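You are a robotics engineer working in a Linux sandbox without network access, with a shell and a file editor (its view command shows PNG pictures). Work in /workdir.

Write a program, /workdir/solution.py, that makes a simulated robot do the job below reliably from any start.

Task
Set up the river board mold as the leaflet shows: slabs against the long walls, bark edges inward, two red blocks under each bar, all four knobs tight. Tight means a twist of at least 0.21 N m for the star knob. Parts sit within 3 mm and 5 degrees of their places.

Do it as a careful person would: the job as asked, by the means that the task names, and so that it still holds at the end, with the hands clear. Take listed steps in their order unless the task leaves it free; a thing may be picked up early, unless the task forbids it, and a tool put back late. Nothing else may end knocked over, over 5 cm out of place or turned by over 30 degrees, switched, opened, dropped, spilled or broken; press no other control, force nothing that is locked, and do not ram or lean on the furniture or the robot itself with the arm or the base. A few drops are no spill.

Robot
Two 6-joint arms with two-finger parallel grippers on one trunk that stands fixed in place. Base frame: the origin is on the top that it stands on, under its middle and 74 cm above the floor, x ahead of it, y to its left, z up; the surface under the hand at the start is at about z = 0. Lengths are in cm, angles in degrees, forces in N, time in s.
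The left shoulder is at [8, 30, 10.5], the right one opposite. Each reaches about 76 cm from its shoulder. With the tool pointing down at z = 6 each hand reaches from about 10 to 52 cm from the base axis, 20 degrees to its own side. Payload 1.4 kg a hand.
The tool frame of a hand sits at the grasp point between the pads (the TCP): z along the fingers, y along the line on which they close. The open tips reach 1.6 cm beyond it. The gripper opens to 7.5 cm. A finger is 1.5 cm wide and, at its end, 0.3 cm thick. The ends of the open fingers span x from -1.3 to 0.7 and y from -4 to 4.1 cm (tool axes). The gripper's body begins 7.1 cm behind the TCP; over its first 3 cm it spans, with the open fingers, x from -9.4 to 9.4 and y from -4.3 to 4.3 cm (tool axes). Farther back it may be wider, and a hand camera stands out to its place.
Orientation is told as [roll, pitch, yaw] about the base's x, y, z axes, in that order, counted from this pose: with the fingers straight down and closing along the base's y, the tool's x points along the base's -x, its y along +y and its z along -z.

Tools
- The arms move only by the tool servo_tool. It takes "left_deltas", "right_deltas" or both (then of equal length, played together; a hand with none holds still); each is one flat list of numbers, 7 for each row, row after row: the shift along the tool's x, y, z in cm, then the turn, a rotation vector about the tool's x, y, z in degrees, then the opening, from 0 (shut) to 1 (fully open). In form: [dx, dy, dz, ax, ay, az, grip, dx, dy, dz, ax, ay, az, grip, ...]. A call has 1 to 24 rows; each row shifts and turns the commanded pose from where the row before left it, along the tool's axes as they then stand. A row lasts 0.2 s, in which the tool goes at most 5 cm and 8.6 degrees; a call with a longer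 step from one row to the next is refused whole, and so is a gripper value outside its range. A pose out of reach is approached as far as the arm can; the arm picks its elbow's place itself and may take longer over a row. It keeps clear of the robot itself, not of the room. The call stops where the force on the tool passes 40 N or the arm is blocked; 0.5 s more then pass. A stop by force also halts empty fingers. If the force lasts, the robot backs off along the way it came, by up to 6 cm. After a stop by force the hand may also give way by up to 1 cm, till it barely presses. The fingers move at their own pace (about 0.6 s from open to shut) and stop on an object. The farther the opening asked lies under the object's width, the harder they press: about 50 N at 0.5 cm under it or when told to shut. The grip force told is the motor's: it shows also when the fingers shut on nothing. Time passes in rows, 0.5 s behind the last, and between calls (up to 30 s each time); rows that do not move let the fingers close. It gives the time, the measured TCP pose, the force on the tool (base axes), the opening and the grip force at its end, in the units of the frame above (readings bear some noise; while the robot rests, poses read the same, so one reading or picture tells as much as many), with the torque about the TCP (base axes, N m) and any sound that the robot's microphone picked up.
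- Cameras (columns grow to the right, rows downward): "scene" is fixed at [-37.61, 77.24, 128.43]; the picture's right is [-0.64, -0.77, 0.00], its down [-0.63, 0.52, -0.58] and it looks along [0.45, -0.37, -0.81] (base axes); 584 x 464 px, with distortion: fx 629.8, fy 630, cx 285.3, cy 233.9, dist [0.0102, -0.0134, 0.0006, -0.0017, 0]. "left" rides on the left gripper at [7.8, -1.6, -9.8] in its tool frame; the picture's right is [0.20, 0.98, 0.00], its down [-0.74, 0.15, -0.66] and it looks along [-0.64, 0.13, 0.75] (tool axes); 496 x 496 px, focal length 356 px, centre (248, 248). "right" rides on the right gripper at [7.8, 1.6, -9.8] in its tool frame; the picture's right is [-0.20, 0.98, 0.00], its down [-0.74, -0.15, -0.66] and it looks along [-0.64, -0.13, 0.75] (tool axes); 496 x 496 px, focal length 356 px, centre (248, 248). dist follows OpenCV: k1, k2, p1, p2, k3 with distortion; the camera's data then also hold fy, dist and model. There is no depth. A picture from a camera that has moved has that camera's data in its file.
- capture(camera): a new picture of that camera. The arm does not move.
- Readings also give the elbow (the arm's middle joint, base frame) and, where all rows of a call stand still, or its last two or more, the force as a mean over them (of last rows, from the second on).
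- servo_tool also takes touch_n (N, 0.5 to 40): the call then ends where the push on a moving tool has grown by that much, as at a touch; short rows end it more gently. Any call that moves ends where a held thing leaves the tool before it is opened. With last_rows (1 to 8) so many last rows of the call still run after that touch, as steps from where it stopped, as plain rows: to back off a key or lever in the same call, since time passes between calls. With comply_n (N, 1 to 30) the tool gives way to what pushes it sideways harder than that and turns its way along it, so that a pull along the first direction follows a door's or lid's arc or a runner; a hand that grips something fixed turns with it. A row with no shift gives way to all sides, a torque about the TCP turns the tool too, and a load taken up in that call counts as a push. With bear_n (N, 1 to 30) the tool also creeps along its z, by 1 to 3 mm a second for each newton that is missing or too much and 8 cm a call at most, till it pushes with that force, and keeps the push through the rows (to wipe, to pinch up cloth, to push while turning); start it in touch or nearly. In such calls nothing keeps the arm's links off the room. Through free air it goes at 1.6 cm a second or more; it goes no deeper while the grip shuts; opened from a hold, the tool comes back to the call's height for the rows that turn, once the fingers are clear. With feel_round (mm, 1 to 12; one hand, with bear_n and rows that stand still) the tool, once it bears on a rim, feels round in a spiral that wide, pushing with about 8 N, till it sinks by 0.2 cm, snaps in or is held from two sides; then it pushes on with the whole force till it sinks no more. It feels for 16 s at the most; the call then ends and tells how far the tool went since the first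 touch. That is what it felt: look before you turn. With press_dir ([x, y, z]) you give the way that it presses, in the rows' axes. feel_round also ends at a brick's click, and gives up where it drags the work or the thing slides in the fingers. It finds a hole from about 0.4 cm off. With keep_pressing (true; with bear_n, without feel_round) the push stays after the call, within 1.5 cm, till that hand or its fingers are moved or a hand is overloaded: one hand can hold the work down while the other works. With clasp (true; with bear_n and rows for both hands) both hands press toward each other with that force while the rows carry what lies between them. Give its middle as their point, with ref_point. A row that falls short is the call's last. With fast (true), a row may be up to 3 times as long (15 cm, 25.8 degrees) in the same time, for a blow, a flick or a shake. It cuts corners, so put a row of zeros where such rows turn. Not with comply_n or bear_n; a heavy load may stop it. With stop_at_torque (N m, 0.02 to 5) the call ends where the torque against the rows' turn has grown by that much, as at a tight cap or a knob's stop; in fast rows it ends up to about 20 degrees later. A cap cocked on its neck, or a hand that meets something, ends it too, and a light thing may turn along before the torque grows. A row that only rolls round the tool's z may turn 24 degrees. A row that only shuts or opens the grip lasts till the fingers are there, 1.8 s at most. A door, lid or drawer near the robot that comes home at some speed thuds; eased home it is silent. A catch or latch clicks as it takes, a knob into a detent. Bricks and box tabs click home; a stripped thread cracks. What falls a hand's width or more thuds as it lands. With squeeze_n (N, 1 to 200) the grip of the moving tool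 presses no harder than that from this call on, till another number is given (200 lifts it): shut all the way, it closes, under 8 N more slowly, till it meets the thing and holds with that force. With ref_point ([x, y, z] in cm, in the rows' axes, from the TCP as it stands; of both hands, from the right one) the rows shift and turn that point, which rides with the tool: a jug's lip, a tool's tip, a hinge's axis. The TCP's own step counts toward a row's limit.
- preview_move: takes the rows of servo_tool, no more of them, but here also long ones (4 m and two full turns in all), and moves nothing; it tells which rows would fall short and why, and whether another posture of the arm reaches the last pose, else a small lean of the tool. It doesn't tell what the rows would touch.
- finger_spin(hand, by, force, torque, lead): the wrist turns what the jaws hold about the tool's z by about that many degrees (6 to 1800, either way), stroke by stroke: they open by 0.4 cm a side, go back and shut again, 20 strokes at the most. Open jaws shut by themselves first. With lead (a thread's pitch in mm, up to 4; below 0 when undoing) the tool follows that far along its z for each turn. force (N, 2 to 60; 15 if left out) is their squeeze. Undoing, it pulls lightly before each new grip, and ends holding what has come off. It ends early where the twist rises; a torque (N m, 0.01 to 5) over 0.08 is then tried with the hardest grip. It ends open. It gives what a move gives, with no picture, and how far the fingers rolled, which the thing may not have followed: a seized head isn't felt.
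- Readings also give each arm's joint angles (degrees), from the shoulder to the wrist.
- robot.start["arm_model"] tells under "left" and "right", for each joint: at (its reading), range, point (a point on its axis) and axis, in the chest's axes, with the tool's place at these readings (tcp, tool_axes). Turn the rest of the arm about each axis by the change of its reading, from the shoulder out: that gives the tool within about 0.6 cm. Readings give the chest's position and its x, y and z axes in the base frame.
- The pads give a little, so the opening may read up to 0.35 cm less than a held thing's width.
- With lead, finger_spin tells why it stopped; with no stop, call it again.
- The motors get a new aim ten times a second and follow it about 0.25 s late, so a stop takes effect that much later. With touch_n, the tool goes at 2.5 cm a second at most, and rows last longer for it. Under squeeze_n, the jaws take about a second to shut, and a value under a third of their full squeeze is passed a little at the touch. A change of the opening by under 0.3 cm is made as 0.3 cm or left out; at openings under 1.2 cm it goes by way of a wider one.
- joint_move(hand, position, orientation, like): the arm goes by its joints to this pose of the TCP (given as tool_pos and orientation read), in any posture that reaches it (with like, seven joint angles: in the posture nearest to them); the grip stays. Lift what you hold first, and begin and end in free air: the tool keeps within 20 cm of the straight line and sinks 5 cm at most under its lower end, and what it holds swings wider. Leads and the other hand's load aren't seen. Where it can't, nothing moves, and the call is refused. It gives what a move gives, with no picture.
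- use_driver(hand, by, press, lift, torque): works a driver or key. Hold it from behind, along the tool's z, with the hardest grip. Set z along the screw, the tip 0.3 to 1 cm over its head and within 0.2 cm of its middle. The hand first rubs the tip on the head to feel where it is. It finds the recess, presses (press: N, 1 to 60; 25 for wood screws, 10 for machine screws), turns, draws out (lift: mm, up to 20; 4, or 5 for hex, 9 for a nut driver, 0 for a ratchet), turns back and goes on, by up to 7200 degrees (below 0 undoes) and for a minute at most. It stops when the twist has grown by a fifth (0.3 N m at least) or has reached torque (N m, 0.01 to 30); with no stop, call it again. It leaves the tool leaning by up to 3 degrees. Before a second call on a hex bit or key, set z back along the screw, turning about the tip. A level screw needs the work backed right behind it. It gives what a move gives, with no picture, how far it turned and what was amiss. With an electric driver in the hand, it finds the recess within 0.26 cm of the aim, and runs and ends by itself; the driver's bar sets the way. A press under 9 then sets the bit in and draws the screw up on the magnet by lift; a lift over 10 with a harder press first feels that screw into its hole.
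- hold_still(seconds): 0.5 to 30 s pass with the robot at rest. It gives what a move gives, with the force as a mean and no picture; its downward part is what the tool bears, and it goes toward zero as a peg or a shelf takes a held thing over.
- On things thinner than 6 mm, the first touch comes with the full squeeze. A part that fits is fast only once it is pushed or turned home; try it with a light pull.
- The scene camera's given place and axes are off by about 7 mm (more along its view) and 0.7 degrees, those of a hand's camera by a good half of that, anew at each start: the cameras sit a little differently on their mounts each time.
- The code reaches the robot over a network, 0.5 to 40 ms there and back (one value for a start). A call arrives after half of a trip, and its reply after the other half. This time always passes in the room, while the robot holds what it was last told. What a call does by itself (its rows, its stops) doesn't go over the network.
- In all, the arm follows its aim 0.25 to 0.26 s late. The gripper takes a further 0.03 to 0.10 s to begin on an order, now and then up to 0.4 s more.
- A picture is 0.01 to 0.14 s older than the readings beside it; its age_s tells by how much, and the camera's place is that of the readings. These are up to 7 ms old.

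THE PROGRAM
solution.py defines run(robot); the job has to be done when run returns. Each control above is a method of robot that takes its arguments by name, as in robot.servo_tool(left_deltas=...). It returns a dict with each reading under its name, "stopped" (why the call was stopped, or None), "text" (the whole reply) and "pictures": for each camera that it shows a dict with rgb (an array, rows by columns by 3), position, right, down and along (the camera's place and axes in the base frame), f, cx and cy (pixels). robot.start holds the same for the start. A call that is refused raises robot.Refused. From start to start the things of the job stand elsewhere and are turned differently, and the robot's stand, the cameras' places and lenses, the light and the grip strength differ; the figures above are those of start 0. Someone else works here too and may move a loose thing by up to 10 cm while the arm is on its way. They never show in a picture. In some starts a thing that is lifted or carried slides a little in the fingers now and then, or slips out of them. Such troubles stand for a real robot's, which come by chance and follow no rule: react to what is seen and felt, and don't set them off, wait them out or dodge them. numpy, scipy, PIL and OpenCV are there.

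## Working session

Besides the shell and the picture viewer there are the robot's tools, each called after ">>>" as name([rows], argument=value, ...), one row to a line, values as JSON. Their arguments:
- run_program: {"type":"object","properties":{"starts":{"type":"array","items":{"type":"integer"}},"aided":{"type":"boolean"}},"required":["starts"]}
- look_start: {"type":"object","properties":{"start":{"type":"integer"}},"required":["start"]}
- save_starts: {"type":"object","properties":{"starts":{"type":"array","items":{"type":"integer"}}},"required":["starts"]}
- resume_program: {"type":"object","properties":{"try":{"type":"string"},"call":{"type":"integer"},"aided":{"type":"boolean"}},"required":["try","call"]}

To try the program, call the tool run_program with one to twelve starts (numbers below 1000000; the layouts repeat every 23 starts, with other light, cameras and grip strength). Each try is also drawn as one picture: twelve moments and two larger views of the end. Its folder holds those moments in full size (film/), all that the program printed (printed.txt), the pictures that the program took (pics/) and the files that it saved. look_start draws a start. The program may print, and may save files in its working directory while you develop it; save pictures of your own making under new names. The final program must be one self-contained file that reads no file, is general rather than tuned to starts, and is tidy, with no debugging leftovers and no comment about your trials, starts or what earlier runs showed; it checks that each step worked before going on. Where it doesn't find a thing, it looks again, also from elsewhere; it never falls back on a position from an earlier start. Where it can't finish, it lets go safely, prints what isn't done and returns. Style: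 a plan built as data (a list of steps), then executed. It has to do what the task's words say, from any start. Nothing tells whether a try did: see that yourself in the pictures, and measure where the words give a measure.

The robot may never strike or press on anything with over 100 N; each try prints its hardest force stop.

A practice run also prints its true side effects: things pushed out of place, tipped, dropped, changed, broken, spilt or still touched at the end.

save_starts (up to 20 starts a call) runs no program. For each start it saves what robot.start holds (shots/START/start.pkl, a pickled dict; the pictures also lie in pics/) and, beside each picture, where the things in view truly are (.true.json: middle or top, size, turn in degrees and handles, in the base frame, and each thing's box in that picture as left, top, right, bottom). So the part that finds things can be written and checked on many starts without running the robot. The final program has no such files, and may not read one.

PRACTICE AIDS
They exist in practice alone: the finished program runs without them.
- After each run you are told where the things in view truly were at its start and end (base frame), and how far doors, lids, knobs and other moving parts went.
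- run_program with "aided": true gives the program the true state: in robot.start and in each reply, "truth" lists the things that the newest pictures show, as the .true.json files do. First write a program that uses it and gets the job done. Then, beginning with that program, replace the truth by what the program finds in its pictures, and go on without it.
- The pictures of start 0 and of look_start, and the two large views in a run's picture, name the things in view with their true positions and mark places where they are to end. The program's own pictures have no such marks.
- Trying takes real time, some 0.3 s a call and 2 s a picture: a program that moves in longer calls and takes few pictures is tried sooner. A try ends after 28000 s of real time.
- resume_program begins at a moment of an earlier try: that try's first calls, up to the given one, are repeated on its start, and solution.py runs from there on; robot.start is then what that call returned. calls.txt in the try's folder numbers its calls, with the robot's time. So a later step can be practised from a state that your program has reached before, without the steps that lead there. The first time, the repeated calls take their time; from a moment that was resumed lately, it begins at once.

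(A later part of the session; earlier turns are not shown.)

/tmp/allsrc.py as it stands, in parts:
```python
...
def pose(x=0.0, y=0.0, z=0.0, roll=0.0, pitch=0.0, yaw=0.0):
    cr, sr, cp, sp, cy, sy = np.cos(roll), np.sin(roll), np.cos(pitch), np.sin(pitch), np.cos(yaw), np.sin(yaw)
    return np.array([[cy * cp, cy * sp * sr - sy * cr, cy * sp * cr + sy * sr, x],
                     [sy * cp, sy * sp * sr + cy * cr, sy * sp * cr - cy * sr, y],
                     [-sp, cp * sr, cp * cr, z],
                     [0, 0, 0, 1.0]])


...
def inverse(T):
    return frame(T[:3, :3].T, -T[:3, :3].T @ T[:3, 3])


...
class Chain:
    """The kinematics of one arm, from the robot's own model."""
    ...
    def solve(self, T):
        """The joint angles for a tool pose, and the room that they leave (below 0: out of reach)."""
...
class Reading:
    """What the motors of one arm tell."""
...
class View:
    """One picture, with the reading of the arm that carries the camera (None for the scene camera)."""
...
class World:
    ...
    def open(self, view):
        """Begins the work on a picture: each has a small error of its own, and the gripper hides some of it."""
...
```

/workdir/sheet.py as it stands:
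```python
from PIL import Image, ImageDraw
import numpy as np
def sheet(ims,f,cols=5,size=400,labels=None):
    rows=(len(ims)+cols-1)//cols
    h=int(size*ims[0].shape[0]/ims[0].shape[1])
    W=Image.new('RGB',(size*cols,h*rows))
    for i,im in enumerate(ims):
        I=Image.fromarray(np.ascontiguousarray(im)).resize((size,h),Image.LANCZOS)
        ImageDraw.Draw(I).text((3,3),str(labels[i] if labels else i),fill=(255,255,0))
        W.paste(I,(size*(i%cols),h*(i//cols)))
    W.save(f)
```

```bash
cd /workdir; cat > t7.py <<'EOF'
from dev import *
from scipy.optimize import least_squares
x,_=pickle.load(open('/tmp/w0.pkl','rb'));mt=x[14:20];print(mt)
d=pickle.load(open('shots/0/start.pkl','rb'))
ims=[]
for h,sl in(('left',slice(0,32)),('right',slice(32,39))):
    L=pickle.load(open('runs/008_start0/log.pkl','rb'))['log'][sl]
    mx=np.percentile([l['pic']['rgb'].max(2) for l in L],90,axis=0).astype('f4')
    big=cv2.resize(mx,None,fx=4,fy=4,interpolation=cv2.INTER_CUBIC)<105
    c=max(cv2.findContours(big.astype('u1'),cv2.RETR_EXTERNAL,cv2.CHAIN_APPROX_NONE)[0],key=len)
    p=(cv2.approxPolyDP(c,2.5,True)[:,0]+.5)/4-.5
    print(h,[tuple(map(float,q.round(1))) for q in p if q[1]<420])
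l=pickle.load(open('runs/009_start0/log.pkl','rb'))['log'][0];v=View(l['pic'],Reading(l['r'],'left',Chain(d,'left')))
C=inverse(v.reading.tool)@v.told@pose(*mt)
def tri(side,obs):
    M=0;b=0
    for w,u,vv in obs:
        dd=C[:3,:3]@np.array([(u/1.25-248)/356.5,(vv/1.25-248)/356.5,1]);dd/=np.linalg.norm(dd)
        m=np.eye(3)-np.outer(dd,dd);M=M+m;b=b+m@(C[:3,3]-[0,side*w/2,0])
    return np.linalg.solve(M,b).round(2)
print('A tip',tri(-1,[(7.5,189,231),(3.75,249,241),(0,311,253)]),'knee',tri(-1,[(7.5,148,281),(3.75,216,294),(0,291,313)]),'base',tri(-1,[(3.75,71,458),(0,189,472)]))
print('B tip',tri(1,[(7.5,431,272),(3.75,376,263),(0,316,253)]),'back',tri(1,[(7.5,417,298),(3.75,364,290)]),tri(1,[(7.5,404,503),(3.75,349,497)]),'knee',tri(1,[(7.5,473,328),(3.75,411,318),(0,337,309)]),'base',tri(1,[(7.5,587,457),(3.75,498,444),(0,414,432)]))
print(C)
EOF
python3 t7.py
```

```text
[-0.1  -0.01 -0.47  0.    0.    0.  ]
left [(-0.4, 312.1), (-0.4, 362.4), (53.6, 367.4), (59.6, 368.9), (58.1, 369.9), (19.4, 365.9), (10.9, 366.1), (8.9, 364.9), (-0.4, 365.1), (477.9, 389.1), (464.9, 366.1), (435.9, 331.6), (379.9, 268.6), (373.6, 260.1), (349.6, 220.4), (345.9, 217.4), (341.1, 218.4), (332.1, 239.1), (326.9, 289.1), (320.9, 401.1), (319.9, 402.1), (314.1, 402.1), (288.4, 399.1), (275.6, 399.1), (264.6, 402.6), (260.4, 406.6), (125.9, 340.9), (132.1, 316.6), (135.9, 296.1), (136.9, 294.9), (151.9, 219.1), (153.6, 206.6), (154.1, 186.1), (150.9, 184.1), (148.4, 183.9), (145.6, 186.1), (116.6, 222.6), (109.9, 228.9), (30.1, 290.1)]
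right [(495.4, 281.9), (435.4, 241.9), (402.1, 218.4), (360.9, 173.9), (357.1, 173.4), (353.1, 175.6), (353.1, 199.9), (362.1, 248.6), (382.6, 339.9), (385.9, 350.1), (393.6, 388.6), (396.9, 397.4), (399.9, 414.1), (167.6, 382.1), (168.1, 375.6), (166.9, 366.6), (166.4, 345.1), (165.1, 339.4), (165.6, 329.9), (163.9, 321.6), (162.1, 283.9), (158.1, 253.6), (156.9, 236.6), (154.9, 230.4), (149.9, 220.9), (147.9, 214.1), (146.4, 212.1), (140.4, 211.4), (136.9, 215.1), (109.9, 258.6), (102.6, 267.9), (38.4, 337.9), (-0.4, 382.4), (495.4, 389.4), (483.1, 390.1), (481.4, 388.4), (483.9, 386.6), (495.4, 385.9)]
A tip [ 0.53 -0.14  1.55] knee [ 0.48 -0.67 -1.16] base [ 0.95 -2.31 -6.27]
B tip [0.66 0.03 1.38] back [-0.61  0.06  1.62] [-5.38  0.48 -3.2 ] knee [ 0.98  0.49 -1.46] base [ 1.18  1.73 -5.17]
[[  0.2   -0.74  -0.64   8.09]
 [  0.98   0.15   0.14  -1.76]
 [ -0.    -0.65   0.76 -10.13]
 [  0.     0.     0.     1.  ]]
```

```bash
cd /workdir && ls -la . src && cat src/p1_geometry.py
```

```text
.:
total 92
drwxr-xr-x  8 agent agent 4096 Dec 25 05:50 .
drwxr-xr-x 22 root  root  4096 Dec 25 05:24 ..
-rw-r--r--  1 agent agent 1801 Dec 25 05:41 collect.py
-rw-r--r--  1 agent agent 1301 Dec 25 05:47 dev.py
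-rw-r--r--  1 agent agent 1905 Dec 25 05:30 kin.py
-rw-r--r--  1 agent agent 2002 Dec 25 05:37 m1.py
-rw-r--r--  1 agent agent 1347 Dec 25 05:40 m2.py
drwxr-xr-x  2 agent agent 4096 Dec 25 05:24 pics
drwxr-xr-x 10 agent agent 4096 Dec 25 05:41 runs
-rw-r--r--  1 agent agent  484 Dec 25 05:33 sheet.py
drwxr-xr-x 25 agent agent 4096 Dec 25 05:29 shots
-rw-r--r--  1 agent agent 3706 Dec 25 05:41 solution.py
drwxr-xr-x  2 agent agent 4096 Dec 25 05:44 src
drwxr-xr-x  3 agent agent 4096 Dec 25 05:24 start0
-rw-r--r--  1 agent agent  989 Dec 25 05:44 t1.py
-rw-r--r--  1 agent agent 1445 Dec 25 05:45 t2.py
-rw-r--r--  1 agent agent 1878 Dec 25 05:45 t3.py
-rw-r--r--  1 agent agent 1409 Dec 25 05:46 t4.py
-rw-r--r--  1 agent agent 2082 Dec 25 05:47 t5.py
-rw-r--r--  1 agent agent 2504 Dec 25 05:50 t6.py
-rw-r--r--  1 agent agent 1531 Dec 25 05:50 t7.py
-rw-r--r--  1 agent agent  410 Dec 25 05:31 tri.py
drwxr-xr-x  2 agent agent 4096 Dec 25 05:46 view

src:
total 40
drwxr-xr-x 2 agent agent  4096 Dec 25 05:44 .
drwxr-xr-x 8 agent agent  4096 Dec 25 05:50 ..
-rw-r--r-- 1 agent agent  4377 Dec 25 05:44 p1_geometry.py
-rw-r--r-- 1 agent agent  5124 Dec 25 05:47 p2_shapes.py
-rw-r--r-- 1 agent agent 13579 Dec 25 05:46 p3_world.py
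"""Sets up the river board mold: long walls, end walls, slabs, blocks, bars and knobs.

Lengths are in cm, angles in radians unless a name says otherwise, poses are 4 x 4 matrices.
"""
import itertools
from collections import namedtuple

import cv2
import numpy as np
from scipy.spatial.transform import Rotation

rad = np.radians


# ---------------------------------------------------------------- poses

def turn(vector):
    """The rotation matrix of a rotation vector."""
    return cv2.Rodrigues(np.asarray(vector, float))[0]


def turn_vector(matrix):
    return Rotation.from_matrix(matrix).as_rotvec()


def pose(x=0.0, y=0.0, z=0.0, roll=0.0, pitch=0.0, yaw=0.0):
    cr, sr, cp, sp, cy, sy = np.cos(roll), np.sin(roll), np.cos(pitch), np.sin(pitch), np.cos(yaw), np.sin(yaw)
    return np.array([[cy * cp, cy * sp * sr - sy * cr, cy * sp * cr + sy * sr, x],
                     [sy * cp, sy * sp * sr + cy * cr, sy * sp * cr - cy * sr, y],
                     [-sp, cp * sr, cp * cr, z],
                     [0, 0, 0, 1.0]])


def numbers(T):
    """The arguments of pose() that give T."""
    return np.array([*T[:3, 3], np.arctan2(T[2, 1], T[2, 2]), -np.arcsin(np.clip(T[2, 0], -1, 1)), heading(T)])


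def heading(T):
    return np.arctan2(T[1, 0], T[0, 0])


def frame(matrix, origin):
    T = np.eye(4)
    T[:3, :3], T[:3, 3] = matrix, origin
    return T


def inverse(T):
    return frame(T[:3, :3].T, -T[:3, :3].T @ T[:3, 3])


def carry(T, points):
    return np.asarray(points) @ T[:3, :3].T + T[:3, 3]


def raised(T, height):
    return pose(z=height) @ T


def hinge(point, axis, angle):
    matrix = turn(axis * angle)
    return frame(matrix, point - matrix @ point)


def blend(A, B, share):
    matrix = A[:3, :3] @ turn(share * turn_vector(A[:3, :3].T @ B[:3, :3]))
    return frame(matrix, A[:3, 3] + share * (B[:3, 3] - A[:3, 3]))


def apart(A, B):
    """The distance and the angle between two poses."""
    return np.linalg.norm(A[:3, 3] - B[:3, 3]), np.linalg.norm(turn_vector(A[:3, :3].T @ B[:3, :3]))


def wrap(angle, period=2 * np.pi):
    return (angle + period / 2) % period - period / 2


def cross(a, b):
    return a[..., [1, 2, 0]] * b[..., [2, 0, 1]] - a[..., [2, 0, 1]] * b[..., [1, 2, 0]]


DOWN = np.diag([-1.0, 1.0, -1.0, 1.0])


class Chain:
    """The kinematics of one arm, from the robot's own model."""

    JOINTS = [0, 1, 3, 4, 5, 6]

    def __init__(self, start, hand):
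        model, chest = start["arm_model"][hand], np.array(start["chest position"])
        self.home = rad(np.array(model["at"])[self.JOINTS])
        self.limits = rad(np.array(model["range"])[self.JOINTS])
        self.points = np.array(model["point"])[self.JOINTS] + chest
        axes = np.array(model["axis"])[self.JOINTS]
        self.axes = axes / np.linalg.norm(axes, axis=1, keepdims=True)
        self.tool = frame(Rotation.from_matrix(np.array(model["tool_axes"]).T).as_matrix(), model["tcp"] + chest)
        self.foot = self.points[0, :2]

    def forward(self, q):
        """The tool's pose, and a point and the axis of each joint."""
        T, points, axes = np.eye(4), np.empty((6, 3)), np.empty((6, 3))
        for i in range(6):
            points[i], axes[i] = carry(T, self.points[i]), T[:3, :3] @ self.axes[i]
            T = T @ hinge(self.points[i], self.axes[i], q[i] - self.home[i])
        return T @ self.tool, points, axes

    def bearing(self, point):
        return np.arctan2(point[1] - self.foot[1], point[0] - self.foot[0])

    def solve(self, T):
        """The joint angles for a tool pose, and the room that they leave (below 0: out of reach)."""
        q = self.home.copy()
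        bearing = self.bearing(T[:2, 3])
        q[0] = bearing * self.axes[0, 2]
        q[5] = wrap(heading(T @ DOWN) - bearing) * self.axes[5, 2]
        for _ in range(25):
            now, points, axes = self.forward(q)
            miss = np.r_[T[:3, 3] - now[:3, 3], 20 * cv2.Rodrigues(T[:3, :3] @ now[:3, :3].T)[0].ravel()]
            if np.linalg.norm(miss) < 0.01:
                q[5] = wrap(q[5])
                return q, np.minimum(q - self.limits[:, 0], self.limits[:, 1] - q).min()
            J = np.hstack([cross(axes, now[:3, 3] - points), 20 * axes]).T
            step = np.linalg.solve(J.T @ J + 0.3 * np.eye(6), J.T @ miss)
            q += step * min(1, 0.5 / np.abs(step).max())
        return q, -1.0
```

```bash
cd /workdir && cat src/p2_shapes.py
```

```text
# ---------------------------------------------------------------- the kit

PLATE_TOP, STUD_TOP = 2.4, 7.6
STUD_X, STUD_Y = 6.0, 7.0
WALL_FACE = 5.7
SLOT_X = 11.5
SLAB_BACK = 2.1

Prism = namedtuple("Prism", "outline bottom top")


def box(length, width):
    return np.array([[-1, -1], [1, -1], [1, 1], [-1, 1]]) * [length / 2, width / 2]


def ring(radius, x=0.0, y=0.0, count=20):
    angles = np.arange(count) * 2 * np.pi / count
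    return np.c_[x + radius * np.cos(angles), y + radius * np.sin(angles)]


class Shape:
    """Upright prisms with holes in the first one's top, and points along their edges."""

    def __init__(self, prisms, holes=(), period=np.pi):
        self.prisms, self.period = prisms, period
        self.outline, self.height = prisms[0].outline, prisms[0].top
        self.low, self.high = self.outline.min(axis=0), self.outline.max(axis=0)
        self.blocks = np.array([[[*p.outline.min(axis=0), p.bottom], [*p.outline.max(axis=0), p.top]] for p in prisms])
        rows = []
        for index, prism in enumerate(prisms):
            rows += self._rim(prism.outline, prism.top, index, False)
            rows += self._rim(prism.outline, prism.bottom, index, True)
            rows += self._corners(prism, index)
        for hole in holes:
            rows += self._rim(hole[::-1], self.height, 0, False)
        self.points, self.tangents, self.fronts, self.backs, self.owner = map(np.array, zip(*rows))

    @staticmethod
    def _sides(outline):
        sides = np.roll(outline, -1, axis=0) - outline
        lengths = np.linalg.norm(sides, axis=1)
        along = np.c_[sides / lengths[:, None], np.zeros(len(sides))]
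        return sides, lengths, along, np.c_[along[:, 1], -along[:, 0], along[:, 2]]

    def _rim(self, outline, z, index, lower):
        """An edge point shows when its front normal faces the camera and its back normal does not."""
        rows = []
        for start, side, length, along, normal in zip(outline, *self._sides(outline)):
            count = max(1, round(length / 0.45))
            for share in (np.arange(count) + 0.5) / count:
                rows.append(([*(start + share * side), z], along, normal if lower else [0, 0, 1], [0, 0, -1], index))
        return rows

    def _corners(self, prism, index):
        _, _, along, normals = self._sides(prism.outline)
        count = max(2, round((prism.top - prism.bottom) / 0.4))
        heights = prism.bottom + (np.arange(count) + 0.5) / count * (prism.top - prism.bottom)
        return [([*corner, z], [0, 0, 1], normals[a], normals[b], index)
                for i, corner in enumerate(prism.outline) if cross(along[i - 1], along[i])[2] > 0
                for a, b in ((i - 1, i), (i, i - 1)) for z in heights]


def wall_outline():
    notch = [(-12.17, -1.3), (-12.17, -0.6), (-10.83, -0.6), (-10.83, -1.3)]
    return np.array([(-13.5, -1.3), *notch, *[(-x, y) for x, y in notch[::-1]], (13.5, -1.3), (13.5, 1.3), (-13.5, 1.3)])


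def slab_outline(*waves):
    """The sawn edge lies on y = SLAB_BACK, the bark edge on the side of -y."""
    xs = np.linspace(-10.7, 10.7, 45)
    widths = 3.72 + sum(size * np.sin(rate * xs + phase) for size, rate, phase in waves)
    return np.r_[np.c_[xs, SLAB_BACK - widths], [[10.7, SLAB_BACK], [-10.7, SLAB_BACK]]]


def star_outline():
    angles = np.arange(36) * np.pi / 18
    radii = 1.525 + 0.14 * np.cos(6 * angles) + 0.025 * np.cos(12 * angles)
    return np.c_[radii * np.cos(angles), radii * np.sin(angles)]


SHAPES = {
    "base": Shape([Prism(box(30, 20), 0, PLATE_TOP)]
                  + [Prism(ring(0.4, x, y, 12), PLATE_TOP, STUD_TOP - 0.08)
                     for x in (-STUD_X, STUD_X) for y in (-STUD_Y, STUD_Y)]),
    "long wall": Shape([Prism(wall_outline(), 0, 3.0)], [ring(0.48, x, 0, 14) for x in (-STUD_X, STUD_X)], 2 * np.pi),
    "end wall": Shape([Prism(box(12.6, 1.2), 0, 3.0)]),
    "walnut slab": Shape([Prism(slab_outline((0.38, 0.48, -2.78), (0.15, 1.17, -2.38)), 0, 1.8)], period=2 * np.pi),
    "maple slab": Shape([Prism(slab_outline((0.41, 0.45, -0.27), (0.15, 1.17, 2.66)), 0, 1.8)], period=2 * np.pi),
    "block": Shape([Prism(ring(1.2, count=28), 0, 1.2)], period=0),
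    "bar": Shape([Prism(box(17, 2.2), 0, 1.0)], [ring(0.48, x, 0, 14) for x in (-STUD_Y, STUD_Y)]),
    "knob": Shape([Prism(star_outline(), 0, 1.9)], [ring(0.41, count=12)], np.pi / 3),
}

# Cross sections of a finger in the tool frame: z, back x, front x, and inner and outer y beyond the opening.
FINGER = np.array([[1.8, -0.7, 0.3, 0.0, 0.25], [-1.0, -2.7, 0.5, 0.0, 0.65],
                   [-4.0, -5.6, 0.8, 0.1, 1.7], [-6.2, -9.4, 0.9, 0.2, 2.3]])


def gripper_hulls(opening):
    """The corners of the convex pieces of the fingers and of their rail, in the tool frame."""
    hulls = [np.array(list(itertools.product((-9.4, 0.9), (-5.0, 5.0), (-9.0, -6.7))))]
    for side in (-1, 1):
        rings = [[(x, side * (opening / 2 + y), z) for x in (back, front) for y in (inner, outer)]
                 for z, back, front, inner, outer in FINGER]
        hulls += [np.array(a + b) for a, b in zip(rings, rings[1:])]
    return hulls
```

```bash
cd /workdir && cat src/p3_world.py && cat dev.py
```

```text
# ---------------------------------------------------------------- pictures and the estimate of the world

class Reading:
    """What the motors of one arm tell."""

    def __init__(self, reply, hand, chain):
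        self.hand = hand
        self.tool = pose(*reply[hand + "_tool_pos"], *rad(reply[hand + "_orientation"])) @ DOWN
        self.q = rad(np.array(reply[hand + "_joint angles"])[Chain.JOINTS])
        self.opening = reply[hand + "_grip_width"]
        self.squeeze = reply[hand + "_grasp_force"]
        self.force = np.array(reply[hand + "_ft_force"])
        _, self.points, self.axes = chain.forward(self.q)


class View:
    """One picture, with the reading of the arm that carries the camera (None for the scene camera)."""

    def __init__(self, picture, reading=None):
        self.reading, self.rgb = reading, picture["rgb"]
        self.f, self.centre = picture["f"], np.array([picture["cx"], picture["cy"]]) - 0.5
        axes = np.array([picture["right"], picture["down"], picture["along"]]).T
        self.told = frame(Rotation.from_matrix(axes).as_matrix(), picture["position"])
        if np.any(picture.get("dist", 0)):
            K = np.array([[self.f, 0, self.centre[0]], [0, self.f, self.centre[1]], [0, 0, 1]])
            self.rgb = cv2.undistort(self.rgb, K, np.asarray(picture["dist"], float))
        self.tone = cv2.GaussianBlur(np.sqrt(self.rgb.astype(np.float32) + 10), (0, 0), 0.6)
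        self.clear = np.ones(self.rgb.shape[:2], np.uint8)
        self.glance = np.zeros(6)

    def project(self, camera, points):
        local = carry(inverse(camera), points)
        return local[..., :2] / np.maximum(local[..., 2:], 0.5) * self.f + self.centre

    def paint(self, image, camera, points, value):
        pixels = np.clip(self.project(camera, points), -3000, 3000)
        cv2.fillConvexPoly(image, cv2.convexHull(np.round(pixels).astype(np.int32)), value)

    def sample(self, image, pixels, outside=0):
        pixels = pixels.astype(np.float32)
        return cv2.remap(image, pixels[..., 0], pixels[..., 1], cv2.INTER_LINEAR, borderValue=outside)

    def edges(self, pixels, normals, reach):
        """Along each normal, the strength and the exact offset of the picture's edges, pixel by pixel."""
        offsets = np.arange(-reach - 2, reach + 3)
        line = pixels[:, None] + normals[:, None] * offsets[None, :, None]
        beside = normals[:, None, ::-1] * [-1, 1]
        tone = sum(self.sample(self.tone, line + k * beside) for k in (-1.2, 0, 1.2)) / 3
        slope = np.linalg.norm(tone[:, 2:] - tone[:, :-2], axis=2)
        before, here, after = slope[:, :-2], slope[:, 1:-1], slope[:, 2:]
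        peak = (here >= before) & (here > after) & (self.sample(self.clear, line[:, 2:-2]) > 0)
        shift = 0.5 * (before - after) / np.minimum(before - 2 * here + after, -1e-6)
        return peak * here ** 2 / (here ** 2 + 0.55 ** 2), offsets[2:-2] + np.clip(shift, -0.5, 0.5)


class Part:
    """A thing of the kit. Its pose counts from its parent: None (the table), the base, or a hand's name."""

    def __init__(self, kind, slot):
        self.kind, self.shape, self.slot = kind, SHAPES[kind], slot
        self.parent, self.known, self.seat = None, False, None


Sight = namedtuple("Sight", "pixels normals jacobian")

# Spreads of an arm's errors: joint offsets, give under gravity, the foot's mount and the camera's mount.
ARM_SPREAD = np.r_[rad([0.7, 1.0, 1.2, 2.0, 2.0, 5.0]), rad([1.0, 1.0, 1.5]),
                   [0.5, 0.5, 0.3], rad([1.0, 1.0]), [0.3] * 3, rad([0.35] * 3)]
GLANCE_SPREAD = np.r_[[0.13] * 3, rad([0.35] * 3)]
SCENE_SPREAD = np.r_[0.6, 0.6, 1.0, rad([0.6] * 3)]


class World:
    """A Kalman filter over the errors of the arms and cameras and the poses of all parts."""

    def __init__(self, kinds):
        spreads = []

        def slot(spread):
            spreads.extend(spread)
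            return np.arange(len(spreads) - len(spread), len(spreads))

        self.slots = {"left": slot(ARM_SPREAD), "right": slot(ARM_SPREAD), "scene": slot(SCENE_SPREAD)}
        self.glance = slot(GLANCE_SPREAD)
        self.parts = [Part(kind, slot(np.zeros(6))) for kind in kinds]
        self.base = self.parts[0]
        self.x, self.P = np.zeros(len(spreads)), np.diag(np.square(spreads))
        self.random = np.random.default_rng(1)

    def reset(self, slot, values, spread):
        self.x[slot] = values
        self.P[slot, :] = self.P[:, slot] = 0
        self.loosen(slot, spread)

    def loosen(self, slot, spread):
        self.P[slot, slot] += np.square(spread)

    def put(self, part, parent, T, spread):
        part.parent, part.known = parent, True
        self.reset(part.slot, numbers(T), spread)

    def arm_error(self, hand, points, axes, x):
        """The motion that takes the tool from where it is read to where it is."""
        values = x[self.slots[hand]]
        angles = values[:6].copy()
        angles[1:4] += values[6:9] * cross(axes[1:4], points[5] - points[1:4])[:, 2] / 30
        T = pose(*(points[0] + values[9:12]), *values[12:14]) @ pose(*-points[0])
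        for point, axis, angle in zip(points, axes, angles):
            T = T @ hinge(point, axis, angle)
        return T

    def tool(self, reading, x=None):
        x = self.x if x is None else x
        return self.arm_error(reading.hand, reading.points, reading.axes, x) @ reading.tool @ pose(*x[self.glance])

    def camera(self, view, x=None):
        x = self.x if x is None else x
        if view.reading is None:
            return view.told @ pose(*x[self.slots["scene"]])
        mount = inverse(view.reading.tool) @ view.told @ pose(*x[self.slots[view.reading.hand][-6:]])
        return self.tool(view.reading, x) @ mount

    def place(self, part, reading=None, x=None):
        """The pose of a part in the base frame; a held part needs the reading of its arm."""
        x = self.x if x is None else x
        T = pose(*x[part.slot])
        if isinstance(part.parent, str):
            return self.tool(reading, x) @ DOWN @ T
        return T if part.parent is None else self.place(part.parent, None, x) @ T

    def in_view(self, view):
        hand = view.reading and view.reading.hand
        return [p for p in self.parts if p.known and (not isinstance(p.parent, str) or p.parent == hand)]

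    def open(self, view):
        """Begins the work on a picture: each has a small error of its own, and the gripper hides some of it."""
        self.reset(self.glance, 0, GLANCE_SPREAD)
        view.clear[:] = 1
        if view.reading:
            camera = inverse(self.tool(view.reading)) @ self.camera(view)
            for hull in gripper_hulls(view.reading.opening):
                view.paint(view.clear, camera, hull, 0)
        view.clear = cv2.erode(view.clear, np.ones((9, 9), np.uint8), borderValue=0)

    def twists(self, function, slot):
        """How a pose moves with each number of the state: velocity of the origin, then of the turn."""
        back, G = inverse(function(self.x)), np.zeros((6, len(self.x)))
        for i in slot:
            x = self.x.copy()
            x[i] += 1e-5
            D = (function(x) @ back - np.eye(4)) * 1e5
            G[:, i] = *D[:3, 3], D[2, 1], D[0, 2], D[1, 0]
        return G

    def hidden(self, view, eye, points, part, owner):
        """Which of a part's points lie behind another prism."""
        hidden = np.zeros(len(points), bool)
        for other in self.in_view(view):
            T = inverse(self.place(other, view.reading))
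            start = carry(T, points)
            ray = carry(T, eye) - start + 1e-9
            for index, (low, high) in enumerate(other.shape.blocks):
                a, b = (low + 0.04 - start) / ray, (high - 0.04 - start) / ray
                enter, leave = np.minimum(a, b).max(axis=1), np.maximum(a, b).min(axis=1)
                hidden |= (enter < leave) & (leave > 0.01) & (enter < 1) & ((other is not part) | (owner != index))
        return hidden

    def sight(self, view, parts):
        """The edge points that should show, and how each moves along its normal with the state."""
        camera = self.camera(view)
        eye = camera[:3, 3]
        own = np.r_[self.slots[view.reading.hand], self.glance] if view.reading else self.slots["scene"]
        camera_twists = self.twists(lambda x: self.camera(view, x), own)
        found = []
        for part in parts:
            shape, T = part.shape, self.place(part, view.reading)
            rays = carry(inverse(T), eye) - shape.points
            rays /= np.linalg.norm(rays, axis=1, keepdims=True)
            margin = np.where(shape.backs[:, 2] < 0, 0.06, 0)
            show = (np.sum(rays * shape.fronts, axis=1) > margin) & (np.sum(rays * shape.backs, axis=1) < 0)
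            points = carry(T, shape.points)
            show &= carry(inverse(camera), points)[:, 2] > 3
            show &= view.sample(view.clear, view.project(camera, points)[None])[0] > 0
            show[show] = ~self.hidden(view, eye, points[show], part, shape.owner[show])
            points = points[show]
            local, pixels = carry(inverse(camera), points), view.project(camera, points)
            along = view.project(camera, points + 0.01 * shape.tangents[show] @ T[:3, :3].T) - pixels
            normals = along[:, ::-1] * [1, -1] / (np.linalg.norm(along, axis=1, keepdims=True) + 1e-12)
            slope = np.c_[normals, -np.sum(normals * local[:, :2], axis=1) / local[:, 2]] * view.f / local[:, 2:]
            slope = slope @ camera[:3, :3].T
            moved = np.r_[part.slot, own if isinstance(part.parent, str) else self.base.slot]
            twists = self.twists(lambda x: self.place(part, view.reading, x), moved) - camera_twists
            found.append((pixels, normals, np.c_[slope, cross(points, slope)] @ twists))
        return Sight(*map(np.concatenate, zip(*found)))

    def search(self, view, sight, root):
        """The change of the state, in units of its spread, that lays most edge points on edges of the picture."""
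        J = sight.jacobian @ root
        values, modes = np.linalg.eigh(J.T @ J / len(J))
        keep = max(1, np.sum(values > 0.1))
        modes, typical = modes[:, ::-1][:, :keep], np.sqrt(values[::-1][:keep])
        moves = J @ modes
        reach = int(np.clip(3 * np.linalg.norm(moves, axis=1).max(), 6, 70))
        strength, _ = view.edges(sight.pixels, sight.normals, reach)
        leverage = np.linalg.norm(moves / typical, axis=1) ** 1.5
        some = np.searchsorted(np.cumsum(leverage), (np.arange(200) + 0.5) / 200 * leverage.sum())
        moves, strength, rows = moves[some], strength[some].astype(np.float32), np.arange(len(some))
        guesses, scale = np.zeros((1, keep)), 1.1
        for blur in [b for b in (14, 10, 7, 5, 3.5, 2.5, 1.8, 1.3, 1.0) if b < max(0.6 * typical[0], 1.9)]:
            span = np.arange(-int(3 * blur), int(3 * blur) + 1)
            padded = np.pad(strength, ((0, 0), (span[-1], span[-1])))
            score = np.max([np.exp(-0.5 * (s / blur) ** 2) * padded[:, i:i + strength.shape[1]]
                            for i, s in enumerate(span)], axis=0)
            score[:, [0, -1]] = 0
            for _ in range(2):
                children = np.repeat(guesses, 1800 // len(guesses), axis=0)
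                guesses = np.r_[guesses, children + scale * self.random.standard_normal(children.shape)]
                columns = np.clip(np.rint(guesses @ moves.T).astype(int) + reach, 0, 2 * reach)
                merit = score[rows, columns].mean(axis=1) - 0.004 * np.sum(guesses ** 2, axis=1)
                guesses = guesses[np.argsort(-merit)[:60]]
                scale = np.minimum(0.5, 0.5 * blur / typical)
        return modes @ guesses[0]

    def match(self, view, parts, least=0.45, few=14):
        """Fits the parts' edges to the picture and returns the share that agrees (None if too few should show).

        The state takes the result over only when that share is at least the one asked for.
        """
        before = self.x.copy()
        sight = self.sight(view, parts)
        if len(sight.pixels) < few:
            return None
        values, vectors = np.linalg.eigh(self.P)
        root = vectors[:, values > 1e-11] * np.sqrt(values[values > 1e-11])
        change = self.search(view, sight, root)
        for widths in ((3.0, 2.0, 1.5), (1.5, 1.0, 0.8, 0.8)):
            self.x = before + root @ change
            sight = self.sight(view, parts)
            if len(sight.pixels) < few:
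                self.x = before
                return None
            J, start = sight.jacobian @ root, change
            strength, offsets = view.edges(sight.pixels, sight.normals, 9)
            rows = np.arange(len(J))
            for width in widths:
                misses = offsets - (J @ (change - start))[:, None]
                weights = strength * np.exp(-0.5 * (misses / width) ** 2)
                best = weights.argmax(axis=1)
                weight = weights[rows, best] / (1.0 + len(J) / 60)
                information = np.eye(len(change)) + J.T @ (J * weight[:, None])
                change = np.linalg.solve(information, J.T @ (weight * (offsets[rows, best] + J @ start)))
        leverage = np.sum(J @ np.linalg.inv(np.eye(len(change)) + J.T @ J / 60) * J, axis=1) ** 0.75 + 1e-9
        share = np.average(np.max((strength > 0.25) * (np.abs(misses) < 1.3), axis=1), weights=leverage)
        if share < least:
            self.x = before
        else:
            self.x, self.P = before + root @ change, root @ np.linalg.solve(information, root.T)
        return share


import sys,pickle,glob,time,json
import numpy as np
np.set_printoptions(precision=2,suppress=True,linewidth=220)
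_src=''.join(open(f).read() for f in sorted(glob.glob('/workdir/src/p*.py')))
open('/tmp/allsrc.py','w').write(_src)
exec(compile(_src,'/tmp/allsrc.py','exec'))
from sheet import sheet
def overlay(W,view,parts=None,s=2):
    im=cv2.resize(view.rgb,None,fx=s,fy=s,interpolation=cv2.INTER_CUBIC)
    m=cv2.resize(view.clear,None,fx=s,fy=s)==0; im[m]=(im[m]*0.8+[0,0,40]).astype('uint8')
    parts=parts if parts is not None else W.in_view(view)
    if parts:
        S=W.sight(view,parts)
        if len(S.pixels):
            st,off=view.edges(S.pixels,S.normals,4)
            ok=((st>0.25)&(np.abs(off)<1.3)).any(1)
            for p,o in zip(S.pixels,ok): cv2.circle(im,tuple(int(v*16) for v in (p+0.5)*s-0.5),12*s//2+4,(0,255,0) if o else (255,0,255),-1,cv2.LINE_AA,4)
    return im
def truth_pose(t):
    n=t['name'];x,y,z=t['centre'];a=rad(t['yaw'])
    k={'mold base':'base','long white wall':'long wall','yellow end wall':'end wall','clamp bar':'bar','dark walnut slab':'walnut slab','pale maple slab':'maple slab','red block':'block','star knob':'knob'}.get(n)
    if k in('end wall','bar'): a+=np.pi/2
    if k=='knob': a+=np.pi/6
    return k,pose(x,y,t['foot_top_z'][0],0,0,a)
```

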